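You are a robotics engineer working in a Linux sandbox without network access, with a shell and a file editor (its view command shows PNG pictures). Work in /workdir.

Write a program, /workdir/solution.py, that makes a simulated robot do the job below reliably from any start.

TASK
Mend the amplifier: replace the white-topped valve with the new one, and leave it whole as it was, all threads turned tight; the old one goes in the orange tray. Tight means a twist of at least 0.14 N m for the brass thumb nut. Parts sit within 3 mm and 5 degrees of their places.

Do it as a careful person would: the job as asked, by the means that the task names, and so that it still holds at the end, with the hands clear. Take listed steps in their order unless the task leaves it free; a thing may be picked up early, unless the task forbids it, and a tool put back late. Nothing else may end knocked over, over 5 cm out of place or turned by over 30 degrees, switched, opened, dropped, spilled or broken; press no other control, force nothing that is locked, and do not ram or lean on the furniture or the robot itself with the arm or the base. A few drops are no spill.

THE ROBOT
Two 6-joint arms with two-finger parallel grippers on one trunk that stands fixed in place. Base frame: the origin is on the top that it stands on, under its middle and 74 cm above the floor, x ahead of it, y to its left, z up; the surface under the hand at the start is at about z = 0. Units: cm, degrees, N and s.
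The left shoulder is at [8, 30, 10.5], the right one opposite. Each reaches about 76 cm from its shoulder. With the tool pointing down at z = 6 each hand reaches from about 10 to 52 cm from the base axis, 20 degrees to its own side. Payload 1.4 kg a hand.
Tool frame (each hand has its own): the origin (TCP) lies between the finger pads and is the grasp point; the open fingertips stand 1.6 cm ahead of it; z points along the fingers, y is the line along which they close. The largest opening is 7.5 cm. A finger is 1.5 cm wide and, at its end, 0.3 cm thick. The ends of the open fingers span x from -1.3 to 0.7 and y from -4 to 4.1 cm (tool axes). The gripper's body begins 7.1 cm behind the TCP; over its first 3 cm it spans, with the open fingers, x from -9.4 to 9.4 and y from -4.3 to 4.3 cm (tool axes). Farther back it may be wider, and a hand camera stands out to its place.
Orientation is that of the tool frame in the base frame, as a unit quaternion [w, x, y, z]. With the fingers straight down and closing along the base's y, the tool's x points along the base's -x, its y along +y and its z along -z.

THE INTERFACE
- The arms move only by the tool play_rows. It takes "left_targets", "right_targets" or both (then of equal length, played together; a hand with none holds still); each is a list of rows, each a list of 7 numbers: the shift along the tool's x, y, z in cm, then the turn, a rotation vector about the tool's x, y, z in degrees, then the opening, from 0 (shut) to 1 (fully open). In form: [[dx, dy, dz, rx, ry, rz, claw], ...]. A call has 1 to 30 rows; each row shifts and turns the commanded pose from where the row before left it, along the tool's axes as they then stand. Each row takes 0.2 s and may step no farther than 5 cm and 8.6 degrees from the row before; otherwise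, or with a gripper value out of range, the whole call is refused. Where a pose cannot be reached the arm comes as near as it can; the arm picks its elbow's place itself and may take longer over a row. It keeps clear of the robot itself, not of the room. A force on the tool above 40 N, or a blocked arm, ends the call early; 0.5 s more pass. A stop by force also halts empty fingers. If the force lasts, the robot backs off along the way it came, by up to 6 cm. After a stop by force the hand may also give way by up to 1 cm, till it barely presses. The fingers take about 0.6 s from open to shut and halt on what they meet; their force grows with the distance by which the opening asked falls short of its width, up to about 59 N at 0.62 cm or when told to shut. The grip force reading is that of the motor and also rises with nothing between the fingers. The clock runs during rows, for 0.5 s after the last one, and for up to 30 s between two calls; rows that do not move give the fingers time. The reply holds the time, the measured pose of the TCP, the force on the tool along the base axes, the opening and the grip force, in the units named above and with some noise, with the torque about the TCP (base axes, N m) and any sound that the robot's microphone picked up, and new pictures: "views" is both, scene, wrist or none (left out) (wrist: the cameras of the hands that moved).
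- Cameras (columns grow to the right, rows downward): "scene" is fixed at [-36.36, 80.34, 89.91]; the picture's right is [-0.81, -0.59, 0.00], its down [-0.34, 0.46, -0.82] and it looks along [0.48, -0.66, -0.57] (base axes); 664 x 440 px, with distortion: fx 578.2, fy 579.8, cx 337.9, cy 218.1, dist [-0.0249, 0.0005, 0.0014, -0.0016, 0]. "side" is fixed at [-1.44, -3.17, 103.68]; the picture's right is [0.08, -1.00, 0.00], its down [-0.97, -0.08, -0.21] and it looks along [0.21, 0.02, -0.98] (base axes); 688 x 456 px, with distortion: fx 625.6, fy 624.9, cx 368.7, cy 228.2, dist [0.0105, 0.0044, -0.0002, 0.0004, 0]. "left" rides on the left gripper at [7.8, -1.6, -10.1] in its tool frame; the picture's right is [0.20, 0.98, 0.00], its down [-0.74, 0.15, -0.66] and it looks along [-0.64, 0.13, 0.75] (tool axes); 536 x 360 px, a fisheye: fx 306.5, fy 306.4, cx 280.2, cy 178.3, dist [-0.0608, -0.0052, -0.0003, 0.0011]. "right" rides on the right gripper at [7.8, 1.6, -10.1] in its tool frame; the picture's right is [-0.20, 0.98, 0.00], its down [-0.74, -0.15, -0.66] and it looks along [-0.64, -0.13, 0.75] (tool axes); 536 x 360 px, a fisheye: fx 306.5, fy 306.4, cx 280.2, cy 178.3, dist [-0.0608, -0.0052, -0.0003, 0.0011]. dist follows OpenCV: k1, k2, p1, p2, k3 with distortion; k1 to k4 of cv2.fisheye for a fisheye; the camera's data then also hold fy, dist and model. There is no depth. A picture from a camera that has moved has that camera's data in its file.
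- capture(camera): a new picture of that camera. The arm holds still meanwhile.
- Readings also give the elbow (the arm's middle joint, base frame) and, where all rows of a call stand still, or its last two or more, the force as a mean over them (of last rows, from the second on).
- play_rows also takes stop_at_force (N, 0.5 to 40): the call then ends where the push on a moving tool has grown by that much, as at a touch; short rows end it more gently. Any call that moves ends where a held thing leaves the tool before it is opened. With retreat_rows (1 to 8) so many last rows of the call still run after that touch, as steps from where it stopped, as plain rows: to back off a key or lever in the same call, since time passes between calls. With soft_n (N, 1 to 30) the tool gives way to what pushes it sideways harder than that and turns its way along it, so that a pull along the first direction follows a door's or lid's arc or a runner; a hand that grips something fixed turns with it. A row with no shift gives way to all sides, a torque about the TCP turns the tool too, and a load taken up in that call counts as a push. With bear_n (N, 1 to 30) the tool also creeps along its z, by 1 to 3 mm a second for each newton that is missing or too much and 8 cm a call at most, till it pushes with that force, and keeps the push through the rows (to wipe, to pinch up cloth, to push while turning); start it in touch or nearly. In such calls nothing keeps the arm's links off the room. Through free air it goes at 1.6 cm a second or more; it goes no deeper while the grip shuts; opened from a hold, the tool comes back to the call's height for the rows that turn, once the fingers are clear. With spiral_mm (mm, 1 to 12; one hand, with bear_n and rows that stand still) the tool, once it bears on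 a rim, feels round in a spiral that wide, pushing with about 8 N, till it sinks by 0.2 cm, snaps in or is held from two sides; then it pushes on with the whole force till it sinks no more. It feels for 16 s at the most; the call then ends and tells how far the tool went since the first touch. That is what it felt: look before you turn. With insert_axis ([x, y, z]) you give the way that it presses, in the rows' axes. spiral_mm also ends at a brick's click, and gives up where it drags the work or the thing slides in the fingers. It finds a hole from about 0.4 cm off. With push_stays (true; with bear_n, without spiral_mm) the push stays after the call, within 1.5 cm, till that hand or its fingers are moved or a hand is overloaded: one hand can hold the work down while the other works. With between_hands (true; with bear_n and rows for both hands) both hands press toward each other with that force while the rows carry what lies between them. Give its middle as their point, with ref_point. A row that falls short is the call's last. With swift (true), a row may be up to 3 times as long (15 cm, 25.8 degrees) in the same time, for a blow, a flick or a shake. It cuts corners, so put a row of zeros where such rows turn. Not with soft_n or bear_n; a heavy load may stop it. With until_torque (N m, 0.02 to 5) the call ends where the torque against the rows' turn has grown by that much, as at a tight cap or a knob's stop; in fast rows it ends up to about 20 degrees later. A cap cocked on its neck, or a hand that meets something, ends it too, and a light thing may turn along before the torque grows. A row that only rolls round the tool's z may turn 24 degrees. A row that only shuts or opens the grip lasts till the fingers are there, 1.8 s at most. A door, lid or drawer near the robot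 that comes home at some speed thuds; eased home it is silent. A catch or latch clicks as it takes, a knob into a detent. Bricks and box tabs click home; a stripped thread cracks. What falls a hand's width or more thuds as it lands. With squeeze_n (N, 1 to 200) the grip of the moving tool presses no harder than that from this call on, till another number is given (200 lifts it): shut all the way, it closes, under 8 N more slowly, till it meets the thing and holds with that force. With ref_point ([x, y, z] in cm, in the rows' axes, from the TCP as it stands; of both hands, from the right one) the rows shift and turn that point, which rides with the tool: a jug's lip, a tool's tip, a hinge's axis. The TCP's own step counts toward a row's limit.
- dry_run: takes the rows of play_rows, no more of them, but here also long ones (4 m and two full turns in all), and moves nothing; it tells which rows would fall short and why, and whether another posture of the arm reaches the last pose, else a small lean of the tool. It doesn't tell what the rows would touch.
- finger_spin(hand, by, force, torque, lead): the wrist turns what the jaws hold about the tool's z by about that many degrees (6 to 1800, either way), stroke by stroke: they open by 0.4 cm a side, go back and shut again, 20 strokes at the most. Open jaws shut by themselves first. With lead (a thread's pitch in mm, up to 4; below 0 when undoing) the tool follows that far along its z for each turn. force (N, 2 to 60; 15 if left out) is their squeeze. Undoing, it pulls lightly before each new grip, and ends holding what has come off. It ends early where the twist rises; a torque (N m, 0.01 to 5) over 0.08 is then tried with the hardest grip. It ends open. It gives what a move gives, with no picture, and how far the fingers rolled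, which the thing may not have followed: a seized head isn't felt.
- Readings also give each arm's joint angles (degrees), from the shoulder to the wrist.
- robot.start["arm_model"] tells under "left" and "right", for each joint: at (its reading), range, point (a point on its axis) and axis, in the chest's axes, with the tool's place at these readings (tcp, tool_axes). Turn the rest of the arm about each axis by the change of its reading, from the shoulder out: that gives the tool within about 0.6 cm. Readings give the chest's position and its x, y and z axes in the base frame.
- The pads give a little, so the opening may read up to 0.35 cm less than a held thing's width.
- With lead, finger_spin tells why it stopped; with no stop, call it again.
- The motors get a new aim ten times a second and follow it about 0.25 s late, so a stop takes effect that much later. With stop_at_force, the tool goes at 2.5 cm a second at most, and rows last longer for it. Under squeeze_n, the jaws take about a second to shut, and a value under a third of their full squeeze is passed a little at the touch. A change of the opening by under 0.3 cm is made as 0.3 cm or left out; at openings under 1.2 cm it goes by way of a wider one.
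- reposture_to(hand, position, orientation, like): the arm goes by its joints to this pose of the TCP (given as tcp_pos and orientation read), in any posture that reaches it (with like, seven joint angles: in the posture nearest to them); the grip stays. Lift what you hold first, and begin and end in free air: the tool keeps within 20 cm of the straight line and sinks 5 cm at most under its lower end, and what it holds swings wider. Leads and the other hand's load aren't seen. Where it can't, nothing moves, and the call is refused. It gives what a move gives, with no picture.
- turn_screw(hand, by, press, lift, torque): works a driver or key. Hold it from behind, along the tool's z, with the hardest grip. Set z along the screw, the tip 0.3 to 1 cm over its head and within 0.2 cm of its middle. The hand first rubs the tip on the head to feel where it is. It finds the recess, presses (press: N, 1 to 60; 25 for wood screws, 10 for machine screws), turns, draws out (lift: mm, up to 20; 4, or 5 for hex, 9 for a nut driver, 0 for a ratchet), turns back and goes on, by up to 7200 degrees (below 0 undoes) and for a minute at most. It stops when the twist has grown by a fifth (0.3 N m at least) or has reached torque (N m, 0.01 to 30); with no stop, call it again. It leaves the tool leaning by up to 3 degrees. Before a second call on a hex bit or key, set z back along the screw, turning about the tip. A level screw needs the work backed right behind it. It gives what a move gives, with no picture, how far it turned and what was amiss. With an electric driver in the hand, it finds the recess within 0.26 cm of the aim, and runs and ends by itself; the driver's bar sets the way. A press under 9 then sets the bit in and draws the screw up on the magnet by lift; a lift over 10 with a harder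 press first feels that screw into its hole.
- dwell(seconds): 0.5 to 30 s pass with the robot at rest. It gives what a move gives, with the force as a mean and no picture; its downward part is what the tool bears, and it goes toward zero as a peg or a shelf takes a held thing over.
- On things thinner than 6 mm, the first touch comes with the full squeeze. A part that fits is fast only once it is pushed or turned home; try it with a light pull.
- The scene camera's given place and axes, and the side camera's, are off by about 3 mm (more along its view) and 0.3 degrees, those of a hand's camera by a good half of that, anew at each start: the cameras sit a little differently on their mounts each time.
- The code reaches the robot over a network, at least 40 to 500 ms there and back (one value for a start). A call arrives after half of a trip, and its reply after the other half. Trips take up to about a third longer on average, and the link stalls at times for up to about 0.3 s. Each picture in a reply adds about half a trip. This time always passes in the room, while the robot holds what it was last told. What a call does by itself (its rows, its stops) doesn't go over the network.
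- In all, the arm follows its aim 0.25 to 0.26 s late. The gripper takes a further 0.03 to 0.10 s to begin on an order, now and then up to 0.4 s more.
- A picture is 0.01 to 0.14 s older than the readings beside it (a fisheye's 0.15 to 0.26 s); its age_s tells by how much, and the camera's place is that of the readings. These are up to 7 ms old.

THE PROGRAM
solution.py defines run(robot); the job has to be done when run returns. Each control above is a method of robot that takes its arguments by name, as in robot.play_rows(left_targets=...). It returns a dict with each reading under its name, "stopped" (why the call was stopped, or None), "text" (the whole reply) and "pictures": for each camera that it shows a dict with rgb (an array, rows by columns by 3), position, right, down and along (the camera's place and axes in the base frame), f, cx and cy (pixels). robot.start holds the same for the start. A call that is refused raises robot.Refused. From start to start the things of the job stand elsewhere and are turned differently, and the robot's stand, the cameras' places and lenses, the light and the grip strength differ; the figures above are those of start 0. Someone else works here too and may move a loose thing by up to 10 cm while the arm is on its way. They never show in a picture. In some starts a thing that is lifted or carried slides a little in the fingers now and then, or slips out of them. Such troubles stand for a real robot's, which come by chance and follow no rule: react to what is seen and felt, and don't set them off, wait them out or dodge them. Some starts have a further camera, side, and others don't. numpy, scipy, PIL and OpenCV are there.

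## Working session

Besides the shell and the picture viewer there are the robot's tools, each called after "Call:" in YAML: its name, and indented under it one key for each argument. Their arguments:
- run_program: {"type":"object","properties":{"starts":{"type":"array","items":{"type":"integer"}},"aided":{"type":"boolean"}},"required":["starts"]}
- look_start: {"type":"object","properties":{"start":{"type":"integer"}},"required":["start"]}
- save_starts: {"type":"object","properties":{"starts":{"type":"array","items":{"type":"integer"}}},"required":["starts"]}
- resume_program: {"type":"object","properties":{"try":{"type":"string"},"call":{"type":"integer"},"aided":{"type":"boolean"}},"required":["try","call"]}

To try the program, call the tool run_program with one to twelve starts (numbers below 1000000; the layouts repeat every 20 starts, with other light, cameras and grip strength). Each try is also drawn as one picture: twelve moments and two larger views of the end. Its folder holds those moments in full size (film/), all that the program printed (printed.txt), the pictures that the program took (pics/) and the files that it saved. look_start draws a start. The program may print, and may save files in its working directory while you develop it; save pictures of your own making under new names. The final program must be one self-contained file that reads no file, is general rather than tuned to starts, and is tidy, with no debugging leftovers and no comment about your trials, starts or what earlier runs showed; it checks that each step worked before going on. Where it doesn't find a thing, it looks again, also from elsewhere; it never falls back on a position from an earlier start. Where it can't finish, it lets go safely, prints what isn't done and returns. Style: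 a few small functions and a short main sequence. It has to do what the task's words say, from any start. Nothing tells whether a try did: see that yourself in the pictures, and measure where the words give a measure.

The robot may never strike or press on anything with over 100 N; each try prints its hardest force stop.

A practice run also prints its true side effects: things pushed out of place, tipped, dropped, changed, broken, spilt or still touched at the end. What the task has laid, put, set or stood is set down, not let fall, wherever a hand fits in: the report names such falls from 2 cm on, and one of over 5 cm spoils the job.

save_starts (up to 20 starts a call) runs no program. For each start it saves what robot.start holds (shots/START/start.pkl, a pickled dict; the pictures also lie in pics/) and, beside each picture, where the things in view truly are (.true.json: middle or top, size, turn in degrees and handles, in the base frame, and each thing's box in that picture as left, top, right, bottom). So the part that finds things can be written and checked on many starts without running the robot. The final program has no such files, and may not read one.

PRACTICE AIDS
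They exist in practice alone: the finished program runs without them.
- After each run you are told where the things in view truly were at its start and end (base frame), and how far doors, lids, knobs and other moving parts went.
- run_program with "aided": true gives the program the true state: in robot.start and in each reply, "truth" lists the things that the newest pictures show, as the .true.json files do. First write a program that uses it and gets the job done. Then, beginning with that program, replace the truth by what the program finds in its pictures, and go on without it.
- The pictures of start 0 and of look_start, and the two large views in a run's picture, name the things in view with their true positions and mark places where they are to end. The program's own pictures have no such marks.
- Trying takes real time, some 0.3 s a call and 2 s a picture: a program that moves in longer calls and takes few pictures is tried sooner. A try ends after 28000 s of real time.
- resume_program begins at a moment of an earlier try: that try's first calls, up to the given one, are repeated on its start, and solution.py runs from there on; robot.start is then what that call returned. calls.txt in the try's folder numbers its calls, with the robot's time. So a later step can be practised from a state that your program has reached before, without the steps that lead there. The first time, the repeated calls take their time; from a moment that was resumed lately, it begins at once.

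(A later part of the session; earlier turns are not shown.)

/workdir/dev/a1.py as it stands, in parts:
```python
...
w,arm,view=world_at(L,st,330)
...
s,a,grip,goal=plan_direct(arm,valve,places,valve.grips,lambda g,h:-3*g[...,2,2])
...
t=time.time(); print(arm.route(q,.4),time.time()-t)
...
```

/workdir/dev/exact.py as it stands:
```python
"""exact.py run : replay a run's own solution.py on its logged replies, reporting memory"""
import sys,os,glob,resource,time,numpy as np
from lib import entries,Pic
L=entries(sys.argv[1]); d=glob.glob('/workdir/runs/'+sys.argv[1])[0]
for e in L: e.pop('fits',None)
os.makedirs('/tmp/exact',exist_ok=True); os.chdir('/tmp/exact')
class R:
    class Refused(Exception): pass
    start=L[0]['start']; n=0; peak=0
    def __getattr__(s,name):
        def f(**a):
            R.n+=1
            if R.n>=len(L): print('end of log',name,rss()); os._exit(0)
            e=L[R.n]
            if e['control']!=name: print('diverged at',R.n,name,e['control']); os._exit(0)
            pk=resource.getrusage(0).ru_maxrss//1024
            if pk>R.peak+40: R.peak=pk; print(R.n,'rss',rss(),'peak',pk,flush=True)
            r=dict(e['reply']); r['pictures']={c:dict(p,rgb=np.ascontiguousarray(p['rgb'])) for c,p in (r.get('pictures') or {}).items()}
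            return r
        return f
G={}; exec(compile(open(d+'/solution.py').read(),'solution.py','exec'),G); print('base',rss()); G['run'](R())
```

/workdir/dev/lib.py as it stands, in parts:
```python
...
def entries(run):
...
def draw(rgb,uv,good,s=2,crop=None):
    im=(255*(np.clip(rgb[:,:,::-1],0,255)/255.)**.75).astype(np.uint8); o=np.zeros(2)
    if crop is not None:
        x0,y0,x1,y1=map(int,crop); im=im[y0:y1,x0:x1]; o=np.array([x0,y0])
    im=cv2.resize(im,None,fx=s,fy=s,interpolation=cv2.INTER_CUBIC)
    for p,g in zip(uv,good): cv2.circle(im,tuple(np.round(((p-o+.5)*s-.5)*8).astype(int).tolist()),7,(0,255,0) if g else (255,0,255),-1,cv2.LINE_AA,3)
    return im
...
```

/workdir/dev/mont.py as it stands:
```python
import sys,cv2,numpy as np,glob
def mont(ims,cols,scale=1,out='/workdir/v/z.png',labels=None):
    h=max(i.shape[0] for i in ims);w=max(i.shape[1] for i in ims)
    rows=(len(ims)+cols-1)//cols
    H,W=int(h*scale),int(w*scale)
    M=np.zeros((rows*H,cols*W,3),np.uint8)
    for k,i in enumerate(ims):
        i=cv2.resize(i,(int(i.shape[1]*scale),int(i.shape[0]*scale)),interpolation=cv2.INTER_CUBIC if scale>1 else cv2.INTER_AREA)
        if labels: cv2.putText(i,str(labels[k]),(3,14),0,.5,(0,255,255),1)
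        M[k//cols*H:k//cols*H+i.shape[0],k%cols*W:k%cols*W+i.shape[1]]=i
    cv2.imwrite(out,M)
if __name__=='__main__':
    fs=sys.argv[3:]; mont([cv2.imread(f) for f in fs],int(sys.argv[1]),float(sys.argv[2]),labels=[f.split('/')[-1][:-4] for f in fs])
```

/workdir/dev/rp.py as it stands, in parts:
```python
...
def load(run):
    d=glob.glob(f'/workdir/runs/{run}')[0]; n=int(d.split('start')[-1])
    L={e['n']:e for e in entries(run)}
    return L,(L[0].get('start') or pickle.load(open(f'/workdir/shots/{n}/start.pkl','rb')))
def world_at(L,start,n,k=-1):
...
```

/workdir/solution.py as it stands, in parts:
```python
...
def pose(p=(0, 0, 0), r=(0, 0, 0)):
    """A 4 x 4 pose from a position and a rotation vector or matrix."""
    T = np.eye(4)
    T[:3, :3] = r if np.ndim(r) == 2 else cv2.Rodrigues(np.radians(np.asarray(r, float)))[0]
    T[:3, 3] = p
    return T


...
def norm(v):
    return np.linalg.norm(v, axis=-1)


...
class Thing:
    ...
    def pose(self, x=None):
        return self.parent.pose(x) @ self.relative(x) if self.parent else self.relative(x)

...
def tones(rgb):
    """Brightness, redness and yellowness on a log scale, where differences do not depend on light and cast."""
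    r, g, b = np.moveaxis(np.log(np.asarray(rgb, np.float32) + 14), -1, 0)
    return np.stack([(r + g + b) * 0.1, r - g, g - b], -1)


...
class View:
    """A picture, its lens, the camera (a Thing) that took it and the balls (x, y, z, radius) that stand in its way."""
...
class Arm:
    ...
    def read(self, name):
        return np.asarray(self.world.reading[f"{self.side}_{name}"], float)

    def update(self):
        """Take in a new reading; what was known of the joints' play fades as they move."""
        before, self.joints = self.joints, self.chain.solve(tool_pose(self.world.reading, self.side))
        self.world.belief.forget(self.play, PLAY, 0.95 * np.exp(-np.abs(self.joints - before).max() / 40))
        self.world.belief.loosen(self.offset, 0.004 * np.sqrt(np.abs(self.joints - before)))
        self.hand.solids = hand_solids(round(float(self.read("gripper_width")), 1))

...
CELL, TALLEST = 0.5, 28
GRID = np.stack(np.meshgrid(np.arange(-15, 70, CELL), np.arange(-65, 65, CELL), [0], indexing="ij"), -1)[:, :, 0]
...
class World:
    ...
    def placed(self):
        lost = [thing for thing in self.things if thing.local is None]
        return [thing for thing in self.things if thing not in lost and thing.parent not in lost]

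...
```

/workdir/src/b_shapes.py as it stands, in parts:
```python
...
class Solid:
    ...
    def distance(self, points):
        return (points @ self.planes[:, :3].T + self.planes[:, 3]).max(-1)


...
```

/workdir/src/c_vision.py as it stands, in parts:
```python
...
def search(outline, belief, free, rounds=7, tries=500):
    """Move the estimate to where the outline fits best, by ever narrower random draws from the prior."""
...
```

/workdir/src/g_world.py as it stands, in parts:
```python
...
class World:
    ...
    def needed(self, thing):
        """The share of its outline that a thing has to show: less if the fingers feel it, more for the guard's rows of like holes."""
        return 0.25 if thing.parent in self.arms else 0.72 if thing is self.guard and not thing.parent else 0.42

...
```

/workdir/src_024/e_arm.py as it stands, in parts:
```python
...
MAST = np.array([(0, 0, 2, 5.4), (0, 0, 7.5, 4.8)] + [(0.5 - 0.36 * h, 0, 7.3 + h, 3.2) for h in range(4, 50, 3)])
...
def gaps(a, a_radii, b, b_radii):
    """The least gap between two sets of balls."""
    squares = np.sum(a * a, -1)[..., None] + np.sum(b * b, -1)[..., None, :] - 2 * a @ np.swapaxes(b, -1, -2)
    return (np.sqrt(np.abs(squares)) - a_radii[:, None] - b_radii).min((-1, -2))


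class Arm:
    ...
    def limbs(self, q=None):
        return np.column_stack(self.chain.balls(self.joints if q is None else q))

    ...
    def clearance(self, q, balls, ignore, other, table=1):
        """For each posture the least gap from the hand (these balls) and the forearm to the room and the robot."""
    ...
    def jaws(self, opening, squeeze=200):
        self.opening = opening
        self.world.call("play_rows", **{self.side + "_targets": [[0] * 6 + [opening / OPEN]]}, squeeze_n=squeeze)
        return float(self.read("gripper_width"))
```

View /workdir/v/z.png

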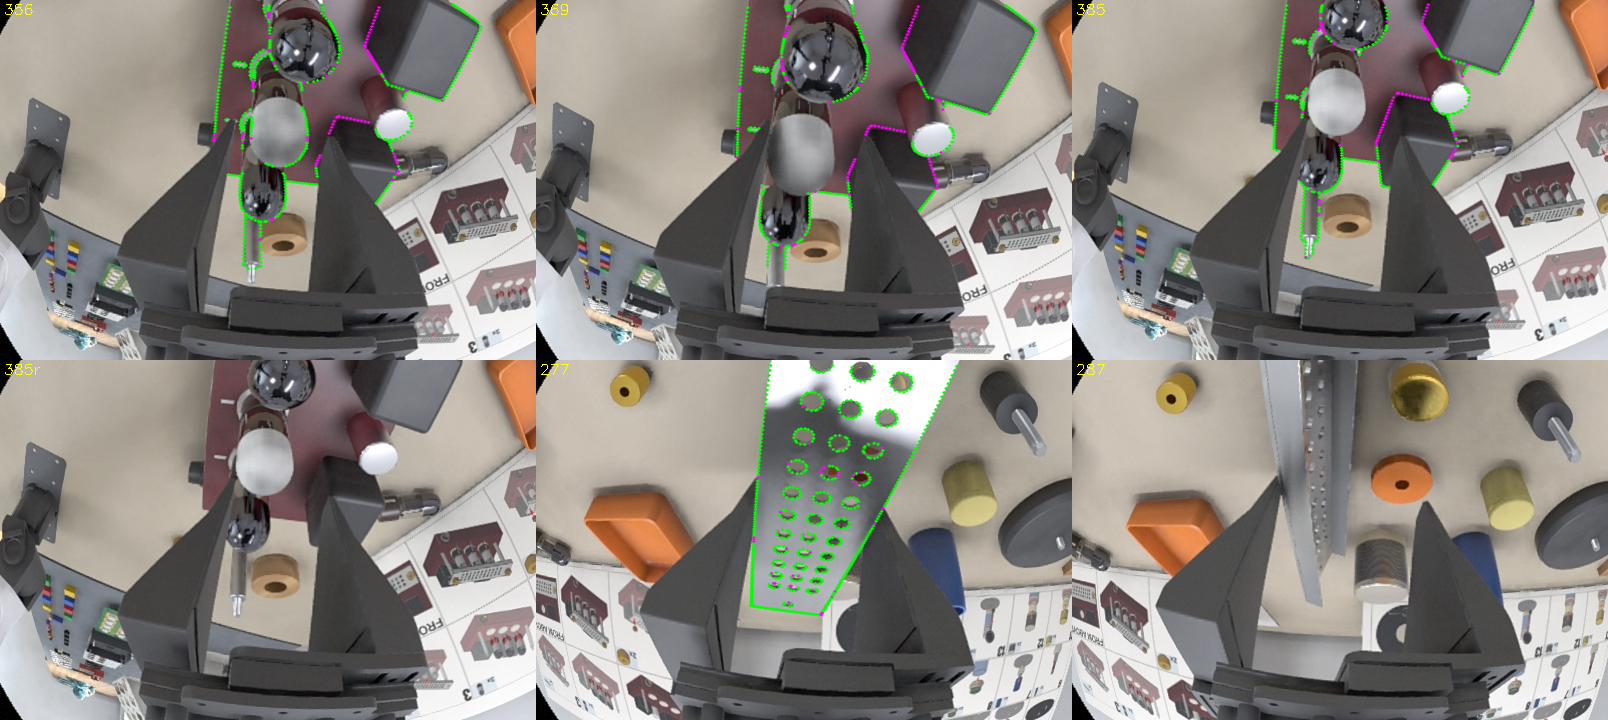

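```bash
cd /workdir/dev
sed -n 170,182p ../runs/025_start38/log.txt | grep -v viewpoint | cut -c1-170 | sed 's/  */ /g;s/valve 0.00\/0//g'
cat > t1.py <<'E'
from rp import *
L,st=load('025_start38'); ims=[]
for n in (369,385):
    e=L[n]; p=list(e['reply']['pictures'].values())[0]; f=e['fits'][0]
    ims.append(draw(p['rgb'],f['uv'],f['good'],2.5,(190,0,340,220)))
def hm(run,n):
    L,st=load(run)
    while 'fits' not in L[n]: n-=1
    H=L[n]['fits'][-1]['state']['heights'].astype(float)
    im=cv2.applyColorMap(np.uint8(np.sqrt(H/28)*255),cv2.COLORMAP_VIRIDIS)[::-1,::-1,::-1]; im=cv2.resize(im,None,fx=6,fy=6,interpolation=0).copy()
    seen={t['name']:t['centre'] for e in L.values() for t in (e.get('reply') or e.get('start')).get('truth',[]) if 'centre' in t and e['n']<n}
    for k,c in seen.items(): cv2.circle(im,(int((64.5-c[1])*6),int((69.5-c[0])*6)),4,(255,0,0),-1)
    return im
ims.append(hm('025_start38',263)); mont(ims,3)
E
python3 t1.py; sed -n 30,37p lib.py
```

```text
recognise guard [ 0.28 0.55 -0.84 -0.76 -0.75 0.22 -0.48 -0.77 0.6 -0.48 0.51 -0.44 0.5 0.47] [55.33 47.54 1.51] lean 163
recognise guard [ 0.27 0.45 -0.71 -0.81 -0.76 -0.82 -0.88 -0.82 -0.45 -0.58 0.45 -0.61 -0.66 -0.64] [56.05 50.06 -0. ] lean 180
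recognise guard [ 0.27 0.49 -0.78 -0.78 -0.78 -0.73 -0.67 -0.84 -0.57 0.28 0.47 -0.53 0.31 -0.69] [56.11 49.88 -0. ] lean 180
recognise guard [ 0.28 0.2 -0.53 -0.87 -0.8 -0.58 -0.64 -0.65 -0.78 -0.69 -0.71 -0.58 -0.65 -0.73] [56.13 46.72 1.4 ] lean 0
recognise guard [ 0.2 0.39 0.16 -0.81 -0.84 -0.79 0.17 -0.86 0.39 -0.57 -0.56 0.32 -0.64 -0.74] [61.77 39.09 0. ] lean 180
recognise guard [ 0.18 0.29 -0.88 -0.8 -0.83 -0.64 -0.96 -0.79 -0.65 -0.71 -0.77 -0.7 -0.78 -0.73] [64.37 38.9 0. ] lean 180
recognise guard [ 0.11 0.18 0.03 0.04 0.05 0.04 0.06 0.06 -0.88 0.12 0.16 0.09 -0.84 0.2 ] [48.73 39.02 2.01] lean 161
def draw(rgb,uv,good,s=2,crop=None):
    im=(255*(np.clip(rgb[:,:,::-1],0,255)/255.)**.75).astype(np.uint8); o=np.zeros(2)
    if crop is not None:
        x0,y0,x1,y1=map(int,crop); im=im[y0:y1,x0:x1]; o=np.array([x0,y0])
    im=cv2.resize(im,None,fx=s,fy=s,interpolation=cv2.INTER_CUBIC)
    for p,g in zip(uv,good): cv2.circle(im,tuple(np.round(((p-o+.5)*s-.5)*8).astype(int).tolist()),7,(0,255,0) if g else (255,0,255),-1,cv2.LINE_AA,3)
    return im
def overlay(view,s=2,crop=None):
```

View /workdir/v/z.png

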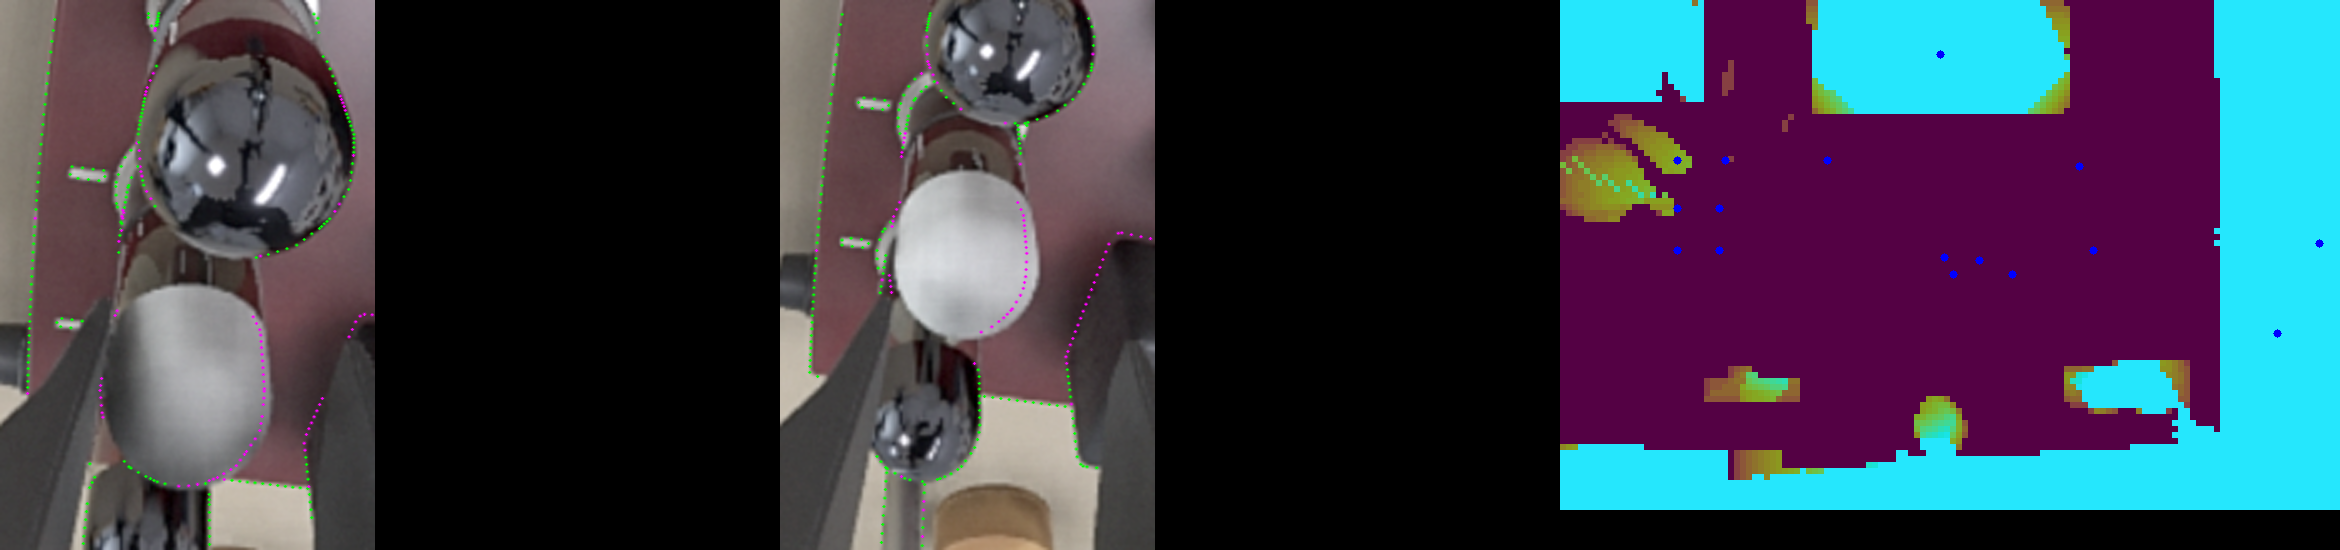

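```bash
cd /workdir/dev
cat > cl1.py <<'E'
from lib import *
import gc
for d in sorted(glob.glob('/workdir/runs/02[45]_*')):
    L=entries(d.split('/')[-1]); seen={}
    for e in L:
        for t in (e.get('reply') or e.get('start')).get('truth',[]):
            if 'centre' in t and any(k in t['name'] for k in('grille','sleeve','liner','damper','capsule','stem')): seen.setdefault(t['name'].split()[-1],t['centre'])
    out=[]
    for n in (100,len(L)-1):
        while 'fits' not in L[n]: n-=1
        H=ndimage.grey_opening(L[n]['fits'][-1]['state']['heights'],2)
        out.append(' '.join('%d'%np.sum((norm((GRID[::2,::2]-seen[k])[...,:2])<2.5)&(H>0)) if k in seen else '-' for k in('grille','damper','capsule','sleeve','liner','stem')))
    print(d.split('/')[-1][2:],' > '.join(out),end=' | '); del L; gc.collect()
E
timeout 250 python3 cl1.py &
sed 's/^G={}.*//' exact.py > cl2.py; cat >> cl2.py <<'E'
import pickle
R.peak=1e9; seen={}
for e in L:
    for t in (e.get('reply') or e.get('start')).get('truth',[]):
        if 'centre' in t: seen.setdefault(t['name'],t)
del L[int(sys.argv[2]):]
G={}; exec(compile(open(d+'/solution.py').read(),'solution.py','exec'),G)
cv=G['carve']; F=open('/tmp/carve_%s.pkl'%sys.argv[1],'wb'); pickle.dump(seen,F)
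wk=G['wake']
def wake(w): R.w=w; wk(w)
def carve(h,v):
    pickle.dump(dict({k:x for k,x in v.__dict__.items() if k in('size','focal','middle','dist','fisheye','eye')},tones=v.tones.astype(np.float16),n=R.n,name=v.camera.name,things={i:t.pose() for i,t in enumerate(R.w.things) if t in R.w.placed()}),F); F.flush()
    return cv(h,v)
G['carve']=carve; G['wake']=wake; G['run'](R())
E
for r in 025_start38 025_start6 025_start47; do timeout 100 python3 cl2.py $r 90; done; wait
cat > cl3.py <<'E'
from lib import *
def views(run):
    f=open('/tmp/carve_%s.pkl'%run,'rb'); seen=pickle.load(f); V=[]
    try:
        while 1: v=View.__new__(View); v.__dict__.update(pickle.load(f)); v.tones=np.float32(v.tones); V.append(v)
    except EOFError: return seen,V
KEYS=('grille','damper','capsule','sleeve','liner','stem')
if __name__=='__main__':
  for run in sys.argv[1:]:
    seen,V=views(run); T=[t for k in KEYS for n,t in seen.items() if k in n]; print(run,[(t['name'][-6:],t.get('size')) for t in T] if run==sys.argv[1] else '')
    for v in V:
        H=carve(np.full(GRID[::2,::2,0].shape,TALLEST),v)
        print(v.n,v.name[:2],''.join('%d'%min(9,np.sum((norm((GRID[::2,::2]-t['centre'])[...,:2])<1.5)&(H==0))) for t in T),end=' | ')
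    print()
E
echo; python3 cl3.py 025_start38 025_start6 025_start47
```

```text
4_start13 8 19 6 19 13 8 > 4 18 6 19 9 6 | 4_start21 10 12 9 19 15 10 > 0 0 0 8 11 6 | 4_start34 8 17 6 18 14 13 > 8 16 6 18 14 11 | 4_start35 9 16 7 19 14 8 > 9 15 6 19 14 8 | 4_start37 14 19 11 19 18 13 > 12 18 8 19 18 8 | 4_start38 10 18 9 19 15 9 > 8 18 8 19 15 9 | 4_start5 10 18 4 19 15 6 > 4 15 4 18 12 6 | 4_start56 5 17 4 19 13 8 > 5 14 4 19 12 8 | 4_start62 15 18 8 19 18 14 > 15 18 8 19 18 14 | 4_start9 8 17 6 18 14 11 > 6 15 6 15 14 8 | 5_start12 10 19 8 19 16 8 > 7 15 6 19 16 8 | 5_start21 12 19 9 19 14 13 > 7 16 8 18 14 8 | 5_start22 8 18 10 19 14 15 > 8 16 8 19 14 10 | 5_start23 6 16 8 19 13 6 > 6 16 8 19 13 6 | 5_start29 6 9 13 15 19 19 > 6 9 13 15 19 19 | 5_start30 6 17 4 19 16 8 > 6 15 4 18 14 4 | 5_start35 8 16 9 19 14 8 > 8 16 8 19 14 8 | 5_start38 0 0 0 18 6 0 > 0 0 0 18 6 0 | 5_start43 8 19 11 19 17 8 > 6 19 11 19 17 8 | 5_start47 11 18 10 19 15 11 > 11 18 10 19 15 9 | 5_start5 6 17 4 16 12 6 > 6 17 4 16 12 6 | 5_start6 0 0 0 6 16 17 > 0 0 0 6 13 12 | 
025_start38 [('grille', [4.2, 4.2, 4.7]), ('damper', [3.8, 3.8, 0.8]), ('apsule', [2.5, 2.5, 2.2]), ('sleeve', [4.2, 4.2, 6.6]), (' liner', [3.2, 3.2, 2.9]), ('d stem', [2.6, 2.6, 4.8])]
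0 sc 001000 | 6 sc 001000 | 9 sc 001000 | 12 sc 001000 | 13 sc 001000 | 16 le 000000 | 19 ri 677057 | 22 ri 007004 | 25 le 000000 | 25 sc 001000 | 40 sc 000000 | 42 le 000000 | 44 le 000000 | 46 le 000000 | 48 le 000000 | 51 ri 000000 | 54 le 000000 | 57 ri 000000 | 66 ri 000000 | 69 le 000000 | 
025_start6 
0 sc 300000 | 6 sc 300000 | 9 sc 300000 | 12 sc 300000 | 13 sc 300000 | 16 ri 040510 | 20 ri 000000 | 22 ri 777000 | 25 le 000000 | 25 le 000000 | 40 sc 000000 | 42 le 000000 | 45 ri 000000 | 48 le 000000 | 51 le 000000 | 54 ri 000000 | 57 le 000000 | 60 ri 000000 | 68 ri 001000 | 71 le 000000 | 
025_start47 
0 sc 000000 | 0 si 000000 | 7 sc 000000 | 8 si 000000 | 8 sc 000000 | 22 sc 000000 | 23 si 000000 | 25 le 000000 | 28 ri 000000 | 30 ri 000000 | 33 le 000000 | 36 ri 000000 | 38 ri 000000 | 56 ri 000000 | 59 le 000000 | 
```

```bash
cd /workdir; for r in runs/02[2-5]_*; do grep "^recognise guard" $r/log.txt | python3 -c "
import sys,re
o=['%.2f'%max(map(float,re.search(r'\[(.*?)\]',l).group(1).split())) for l in sys.stdin]
if len(o)>1: print('$r'[5:],*o)"; done | sed 's/ 0\./ ./g' | cut -c1-200
sed -n '/===== plug_in 0/,/===== put_guard/p' runs/025_start30/log.txt | grep "^direct\|^handover\|nudge\|MISHAP\|=====\|recognise new" | cut -c1-170 | sed 's/  */ /g' | head -30; for n in 22 12; do grep "^stroke" runs/025_start$n/log.txt | awk '{printf "%s%s ", substr($2,1,1),$3}' | fold -w 400 | head -3; echo; done; grep -A14 "^flip" runs/025_start35/log.txt | grep -v " look" | cut -c1-150 | head -5
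```

```text
022_start15 .95 .96 .95 .94 .95 .94 .95 .95 .94 .94
022_start19 .97 .82 .85 .84 .90 .89 .89 .85 .89 .89 .82 .84 .84 .81 .85 .89 .77 .83 .86
022_start22 .98 .96 .90 .88 .83 .86 .87
022_start23 .97 .95 .90 .88
022_start25 .96 .80 .92 .88 .89
022_start29 .97 .92 .91 .93 .90 .89 .92
022_start30 .97 .95 .89 .92
023_start20 .96 .83 .87 .86
023_start41 .97 .94 .89 .91 .95 .95 .96
023_start42 .97 .84 .85 .84
023_start52 .98 .85 .84 .87
024_start21 .46 .91 .84 .83 .89 .86 .87 .90 .89 .88
024_start38 .97 .96 .96 .98 .98 .97 .91 .90 .89 .98
024_start62 .98 .82 .81 .82
025_start12 .97 .96 .89 .92 .85 .91 .87
025_start22 .97 .83 .83 .83
025_start29 .97 .86 .84 .82
025_start38 .25 .60 .45 .49 .28 .39 .29 .20 .57 .29 .47 .42 .42 .41 .37 .36 .60 .54 .52
025_start47 .97 .91 .87 .89
025_start6 .96 .84 .90 .88
===== plug_in 0 t 621.2 call 301
direct new valve -inf left [ 0.26 -0.26 8.25] tilt 10 [12.85 3.18 4. ] lean 0
handover -inf []
direct new valve -inf left [0.27 0. 8.28] tilt 4 [ 44.42 -31.36 4.21] lean 110
handover -inf []
nudge new valve 0 1.6632775881810926 [32.58 -4.86 3.75 29.99 -0.38 3.75] tilt 31
MISHAP no way to bring the new valve to its place [('plug_in', 1748), ('bring', 1474), ('park', 1518), ('bring', 1480)]
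===== plug_in 1 t 714.2 call 337
recognise new valve [ 0.54 0.44 0.39 0.42 0.47 0.37 0.24 0.3 0.26 0.27 0.24 0.32 0.36 -0.77] [25. -0.42 1.47] lean 90
recognise new valve [ 0.64 0.4 0.56 0.57 0.57 0.56 0.59 0.57 0.37 0.33 0.4 0.31 0.29 -0.77] [24.95 -0.43 1.47] lean 90
recognise new valve [ 0.6 0.37 0.55 0.55 0.55 0.55 0.55 0.55 0.33 0.34 -0.67 0.35 0.36 -0.84] [24.93 -0.51 1.47] lean 90
direct new valve -inf left [ 0.26 -0.26 8.25] tilt 10 [12.87 3.26 4. ] lean 0
handover -inf []
direct new valve -inf left [0.27 0. 8.28] tilt 4 [37.39 30.66 2.83] lean 100
handover -inf []
nudge new valve 0 1.7941723178186935 [28.52 4.72 3.97 29.97 -0.68 3.97] tilt 1
MISHAP no way to bring the new valve to its place [('plug_in', 1748), ('bring', 1474), ('park', 1518), ('bring', 1480)]
===== plug_in 2 t 852.9 call 395
recognise new valve [ 0.46 0.41 0.42 0.27 0.37 0.36 0.17 0.27 0.24 0.37 0.28 0.34 0.25 -0.77] [25.38 -2.48 1.47] lean 90
recognise new valve [ 0.65 0.37 0.56 0.57 0.55 0.56 0.57 0.55 0.31 0.26 0.33 0.28 0.21 -0.85] [25.4 -2.62 1.47] lean 90
recognise new valve [0.65 0.42 0.58 0.6 0.59 0.59 0.59 0.57 0.34 0.34 0.35 0.33 0.17 0.18] [25.34 -2.55 1.47] lean 90
direct new valve -inf left [ 0.26 -0.26 8.25] tilt 10 [12.87 3.24 4. ] lean 0
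handover -inf []
direct new valve -inf left [0.27 0. 8.28] tilt 4 [ 37.84 -31.43 1.5 ] lean 90
handover -inf []
nudge new valve 0 1.8920944630693897 [30.04 2.35 3.95 30.04 -2.72 3.95] tilt 2
MISHAP no way to bring the new valve to its place [('plug_in', 1748), ('bring', 1474), ('park', 1518), ('bring', 1480)]
===== plug_in 3 t 980.6 call 449
recognise new valve [ 0.6 0.41 0.51 0.45 0.55 0.51 0.21 0.35 0.31 0.36 0.33 0.35 0.32 -0.76] [26.55 -6.2 1.47] lean 90
recognise new valve [0.65 0.29 0.59 0.6 0.59 0.62 0.58 0.6 0.32 0.35 0.32 0.32 0.31 0.22] [26.51 -6.29 1.47] lean 90
l21 l21 l20 l21 l19 l20 l19 l19 l19 l19 l19 l18 l18 l18 l18 l19 l19 r7 r7 r7 r7 r7 r7 r7 r7 r7 r6 r6 r6 r6 r6 r6 r6 r6 r6 r6 r6 r6 r6 r6 r6 r6 r6 r6 r7 r7 r6 r7 r7 r7 r7 r7 r7 r5 r6 r7 r7 r6 r6 r7 r7 r7 r5 r6 r6 r7 r7 r7 r7 r7 r7 r7 r7 r7 r7 r7 r7 r7 r7 r7 r7 l18 l17 l18 l18 l18 l18 l20 l20 l20 l19 l19 l20 l20 l20 l20 l20 l20 l20 r6 r6 r6 r6 r6 r6 r6 r6 r6 r7 r6 r6 r5 r6 r6 r6 r6 r7 r7 r7 r8 r8 r8
 r8 r7 r7 r8 r7 r7 r6 r6 r6 r6 r6 r6 r6 r8 r8 r7 r7 r7 r7 r7 r7 r7 r7 r7 r7 r8 r8 r8 
l10 l10 l10 l10 l9 l9 l8 l8 l8 l8 l8 l8 l8 l8 l8 l8 l8 l8 l8 l7 l7 l7 l6 l6 l6 l6 l6 l6 l6 l6 l6 l6 l6 l6 l6 l6 l5 l6 l5 l5 l5 l6 l6 l6 l6 l6 l6 l6 l6 l6 l6 l6 l6 l6 l6 l6 l6 l6 l6 l6 l6 r27 r25 r23 r22 r21 r20 r21 r21 r21 r21 r21 r21 r21 r21 r21 l10 l10 l10 l10 l10 l11 l11 l11 l11 l12 l12 l12 l12 l12 l12 l12 l12 l12 l12 l12 l12 l12 l13 l13 l13 l13 l13 l14 l14 r19 r19 r19 r21 r21 r21 r21 r20 r21 r
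21 r21 r21 r20 r21 r23 r23 
flip 3 [ 23.58 -34.52   8.11] 78.47057283712131
  #303 play_rows 611.3 ['the left upper arm leant on something, up to 39 N', 'hardest press of base, trunk or arm so far: 39 N']
  #304 play_rows 612.5 ['the left upper arm leant on something, up to 37 N', 'hardest press of base, trunk or arm so far: 39 N']
  #305 play_rows 614.2 ['the left upper arm leant on something, up to 37 N', 'hardest press of base, trunk or arm so far: 39 N']
  #306 play_rows 621.1 ['the left upper arm leant on something, up to 35 N', 'hardest press of base, trunk or arm so far: 39 N']
```

```bash
cd /workdir
grep -c "leant\|hardest press" runs/*/log.txt | grep -v ":0"; grep -h "^  #[0-9]* \(play_rows\|reposture\)" runs/02[2-5]*/log.txt | sed 's/^ *#[0-9]* [a-z_]* [0-9.]* //; s/[0-9.]\+/N/g' | cut -c1-150 | sort | uniq -c | sort -rn | head -24; cat src/d_kin.py; cd dev; python3 - <<'E'
from rp import *
L,st=load('025_start35')
for n in (302,303,304):
    w,_,_=world_at(L,st,n); a=w.arms[0]; B=a.limbs()
    print(n,a.joints,L[n]['reply']['left_elbow'])
    print(' things',w.distance(B[:,:3],[w.guard],clutter=False)-B[:,3]); print(' mast',np.array([gaps(b[None,:3],b[3:],MAST[:,:3],MAST[:,3]) for b in B]))
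print(B)
E
```

```text
runs/025_start21/log.txt:3
runs/025_start23/log.txt:2
runs/025_start35/log.txt:347
    341 ['hardest press of base, trunk or arm so far: N N']
     42 ['heard: pop']
     37 ['heard: snap']
      7 ['stopped in row N (right hand): the held thing left the tool; the commanded pose is now the measured one']
      6 ['heard: thud']
      5 ["right hand out of reach, approached as far as the arm can: row N (row N: the arm would meet the robot's body; short by N cm and N degrees)"]
      4 ['the left upper arm leant on something, up to N N', 'hardest press of base, trunk or arm so far: N N']
      3 ["left hand out of reach, approached as far as the arm can: row N (row N: the arm can't take that pose from this posture; short by N cm and N degrees)
      2 ['the left upper arm leant on something, up to N N', 'stopped in row N (left hand): the arm was blocked (upper arm on something outside); the commande
      2 ['the left forearm leant on something, up to N N']
      2 ['stopped in row N (left hand): the held thing left the tool; the commanded pose is now the measured one']
      2 ['right hand out of reach, approached as far as the arm can: row N (row N: joint N at its end (N is at the shoulder); short by N cm and N degrees)']
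      1 ['the left upper arm leant on something, up to N N']
      1 ['stopped in row N (right hand): the force on the tool passed its limit at N N (the readings are from after the stop); the commanded pose is now the m
      1 ['stopped in row N (left hand): the force on the tool passed its limit at N N (the readings are from after the stop); the commanded pose is now the me
      1 ['left hand out of reach, approached as far as the arm can: row N (row N: the arm would meet the other arm; short by N cm and N degrees)']
      1 ['left hand out of reach, approached as far as the arm can: row N (row N: joint N at its end (N is at the shoulder); short by N cm and N degrees)']
      1 ['heard: thud, thud']
      1 ['heard: thud', 'stopped in row N (left hand): the held thing left the tool; the commanded pose is now the measured one']
      1 ['heard: snap', 'stopped in row N (right hand): the force on the tool passed its limit at N N (the readings are from after the stop); the commanded po
      1 ['heard: snap', 'hardest press of base, trunk or arm so far: N N']
      1 ['heard: pop', 'hardest press of base, trunk or arm so far: N N']
      1 ["right hand out of reach, approached as far as the arm can: row N (row N: the arm can't take that pose from this posture; short by N cm and N degrees
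      1 ["left hand out of reach, approached as far as the arm can: row N (row N: the arm would meet the robot's body; short by N cm and N degrees)"]
# ---------------------------------------------------------------- the arms

JOINTS = [0, 1, 3, 4, 5, 6]


class Chain:
    """Kinematics of an arm; all methods take many postures or poses at once."""

    def __init__(self, start, side):
        model = start["arm_model"][side]
        chest = pose(start["chest position"], np.transpose(start["chest axes"]))
        self.at = np.array(model["at"])[JOINTS]
        self.low, self.high = np.array(model["range"])[JOINTS].T
        self.points = apply(chest, np.array(model["point"])[JOINTS])
        self.axes = unit(np.array(model["axis"])[JOINTS] @ chest[:3, :3].T)
        self.home = chest @ pose(model["tcp"], Rotation.from_matrix(np.transpose(model["tool_axes"])).as_matrix())
        self.twists = np.zeros((6, 4, 4))
        self.twists[:, :3, :3] = np.cross(np.eye(3), self.axes[:, None])
        self.twists[:, :3, 3] = np.cross(self.points, self.axes)
        self.wrist = self.points[5] + self.axes[5] * ((self.points[4] - self.points[5]) @ self.axes[5])

    def turn(self, joint, angle):
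        a, twist = np.radians(angle)[..., None, None], self.twists[joint]
        return np.eye(4) + np.sin(a) * twist + (1 - np.cos(a)) * (twist @ twist)

    def links(self, q):
        """The displacement of each link from the posture of the model."""
        turns = self.turn(slice(None), q - self.at)
        return list(itertools.accumulate(np.moveaxis(turns, -3, 0), np.matmul))

    def tool(self, q):
        return self.links(q)[5] @ self.home

    def solve(self, T):
        """Joint angles for tool poses, whatever the joints' ranges; nan where the arm is too short."""
        p, (swing, pitch, _, _, yaw, roll) = self.points, self.axes
        G = T @ inv(self.home)
        d0 = angle_about(swing, self.wrist - p[0], (G @ [*self.wrist, 1])[..., :3] - p[0])
        G = self.turn(0, -d0) @ G
        pointing, rest = G[..., :3, :3] @ roll, angle_about(yaw, pitch, roll)
        d4 = np.sign(rest) * np.degrees(np.arccos(np.clip(pointing @ pitch, -1, 1))) - rest
        total = angle_about(pitch, self.turn(4, d4)[..., :3, :3] @ roll, pointing)
        hand = self.turn(3, total) @ self.turn(4, d4)
        d5 = angle_about(roll, yaw, (inv(hand) @ G)[..., :3, :3] @ yaw)
        reach = (G @ inv(hand @ self.turn(5, d5)) @ [*p[3], 1])[..., :3] - p[1]
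        upper, fore = p[2] - p[1], p[3] - p[2]
        cosine = (norm(reach) ** 2 - upper @ upper - fore @ fore) / (2 * norm(upper) * norm(fore))
        d2 = np.degrees(np.arccos(np.where(np.abs(cosine) < 1, cosine, np.nan))) - angle_about(pitch, upper, fore)
        d1 = angle_about(pitch, upper + self.turn(2, d2)[..., :3, :3] @ fore, reach)
        return self.at + np.stack([d0, d1, d2, total - d1 - d2, d4, d5], -1)

    def room(self, q):
        """Degrees left to the nearest end of a joint."""
        return np.nan_to_num(np.minimum(q - self.low, self.high - q).min(-1), nan=-99)

    def balls(self, q):
        """Balls that fill the arm from its foot to its wrist; the first seven are the foot and the upper arm."""
        p, links = self.points, self.links(q)
        across = unit(np.cross(p[3] - p[2], self.axes[1]))
        spots = [(0, p[0] - UP * 2, 5.5)] + [(1, p[1] + (p[2] - p[1]) * t, 5 - t * (t < 1)) for t in np.linspace(0, 1, 6)]
        spots += [(2, p[2] + (p[3] - p[2]) * t + across * 6 * (1 - t), 4) for t in np.linspace(0, 1, 6)]
        spots += [(3, self.wrist + unit(p[4] - self.wrist) * 6, 4)]
        centres = np.stack([(links[k] @ [*point, 1])[..., :3] for k, point, _ in spots], -2)
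        return centres, np.array([radius for _, _, radius in spots])


302 [58.13 64.67 46.6  -0.09 37.3  67.6 ] [19.57, 8.01, 21.79]
 things [44.   44.5  47.57  4.69  0.91 -0.66 11.8  68.8  67.9  65.34 62.78 60.15 57.6  56.52]
 mast [19.77 19.5  16.97 15.28 14.64 15.15 15.77 19.18 20.09 21.33 22.97 25.33 28.27 36.45]
303 [59.14 67.81 43.05 -6.55 35.81 66.78] [19.59, 7.31, 20.4]
 things [44.   44.5  47.72  4.43  0.46 -1.6  10.48 68.11 68.08 65.6  63.1  60.22 58.   57.44]
 mast [19.77 19.47 16.76 14.85 13.98 14.29 14.76 18.44 19.43 20.48 22.3  24.82 27.91 36.11]
304 [59.15 67.77 43.08 -7.47 35.87 66.77] [19.6, 7.31, 20.52]
 things [44.   44.5  47.72  4.43  0.46 -1.61 10.49 68.11 68.09 65.61 63.11 60.24 58.02 57.51]
 mast [19.77 19.47 16.76 14.85 13.98 14.29 14.76 18.44 19.43 20.48 22.29 24.82 27.91 36.09]
[[  5.98  29.98   4.41   5.5 ]
 [  7.01  28.26  10.5    5.  ]
 [  9.51  24.07  12.5    4.8 ]
 [ 12.02  19.87  14.5    4.6 ]
 [ 14.52  15.67  16.49   4.4 ]
 [ 17.03  11.48  18.49   4.2 ]
 [ 19.53   7.28  20.49   5.  ]
 [ 19.91   6.64  26.44   4.  ]
 [ 22.4    2.47  24.63   4.  ]
 [ 24.89  -1.7   22.82   4.  ]
 [ 27.39  -5.87  21.     4.  ]
 [ 29.88 -10.04  19.19   4.  ]
 [ 32.37 -14.21  17.38   4.  ]
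 [ 36.79 -21.58  21.5    4.  ]]
```

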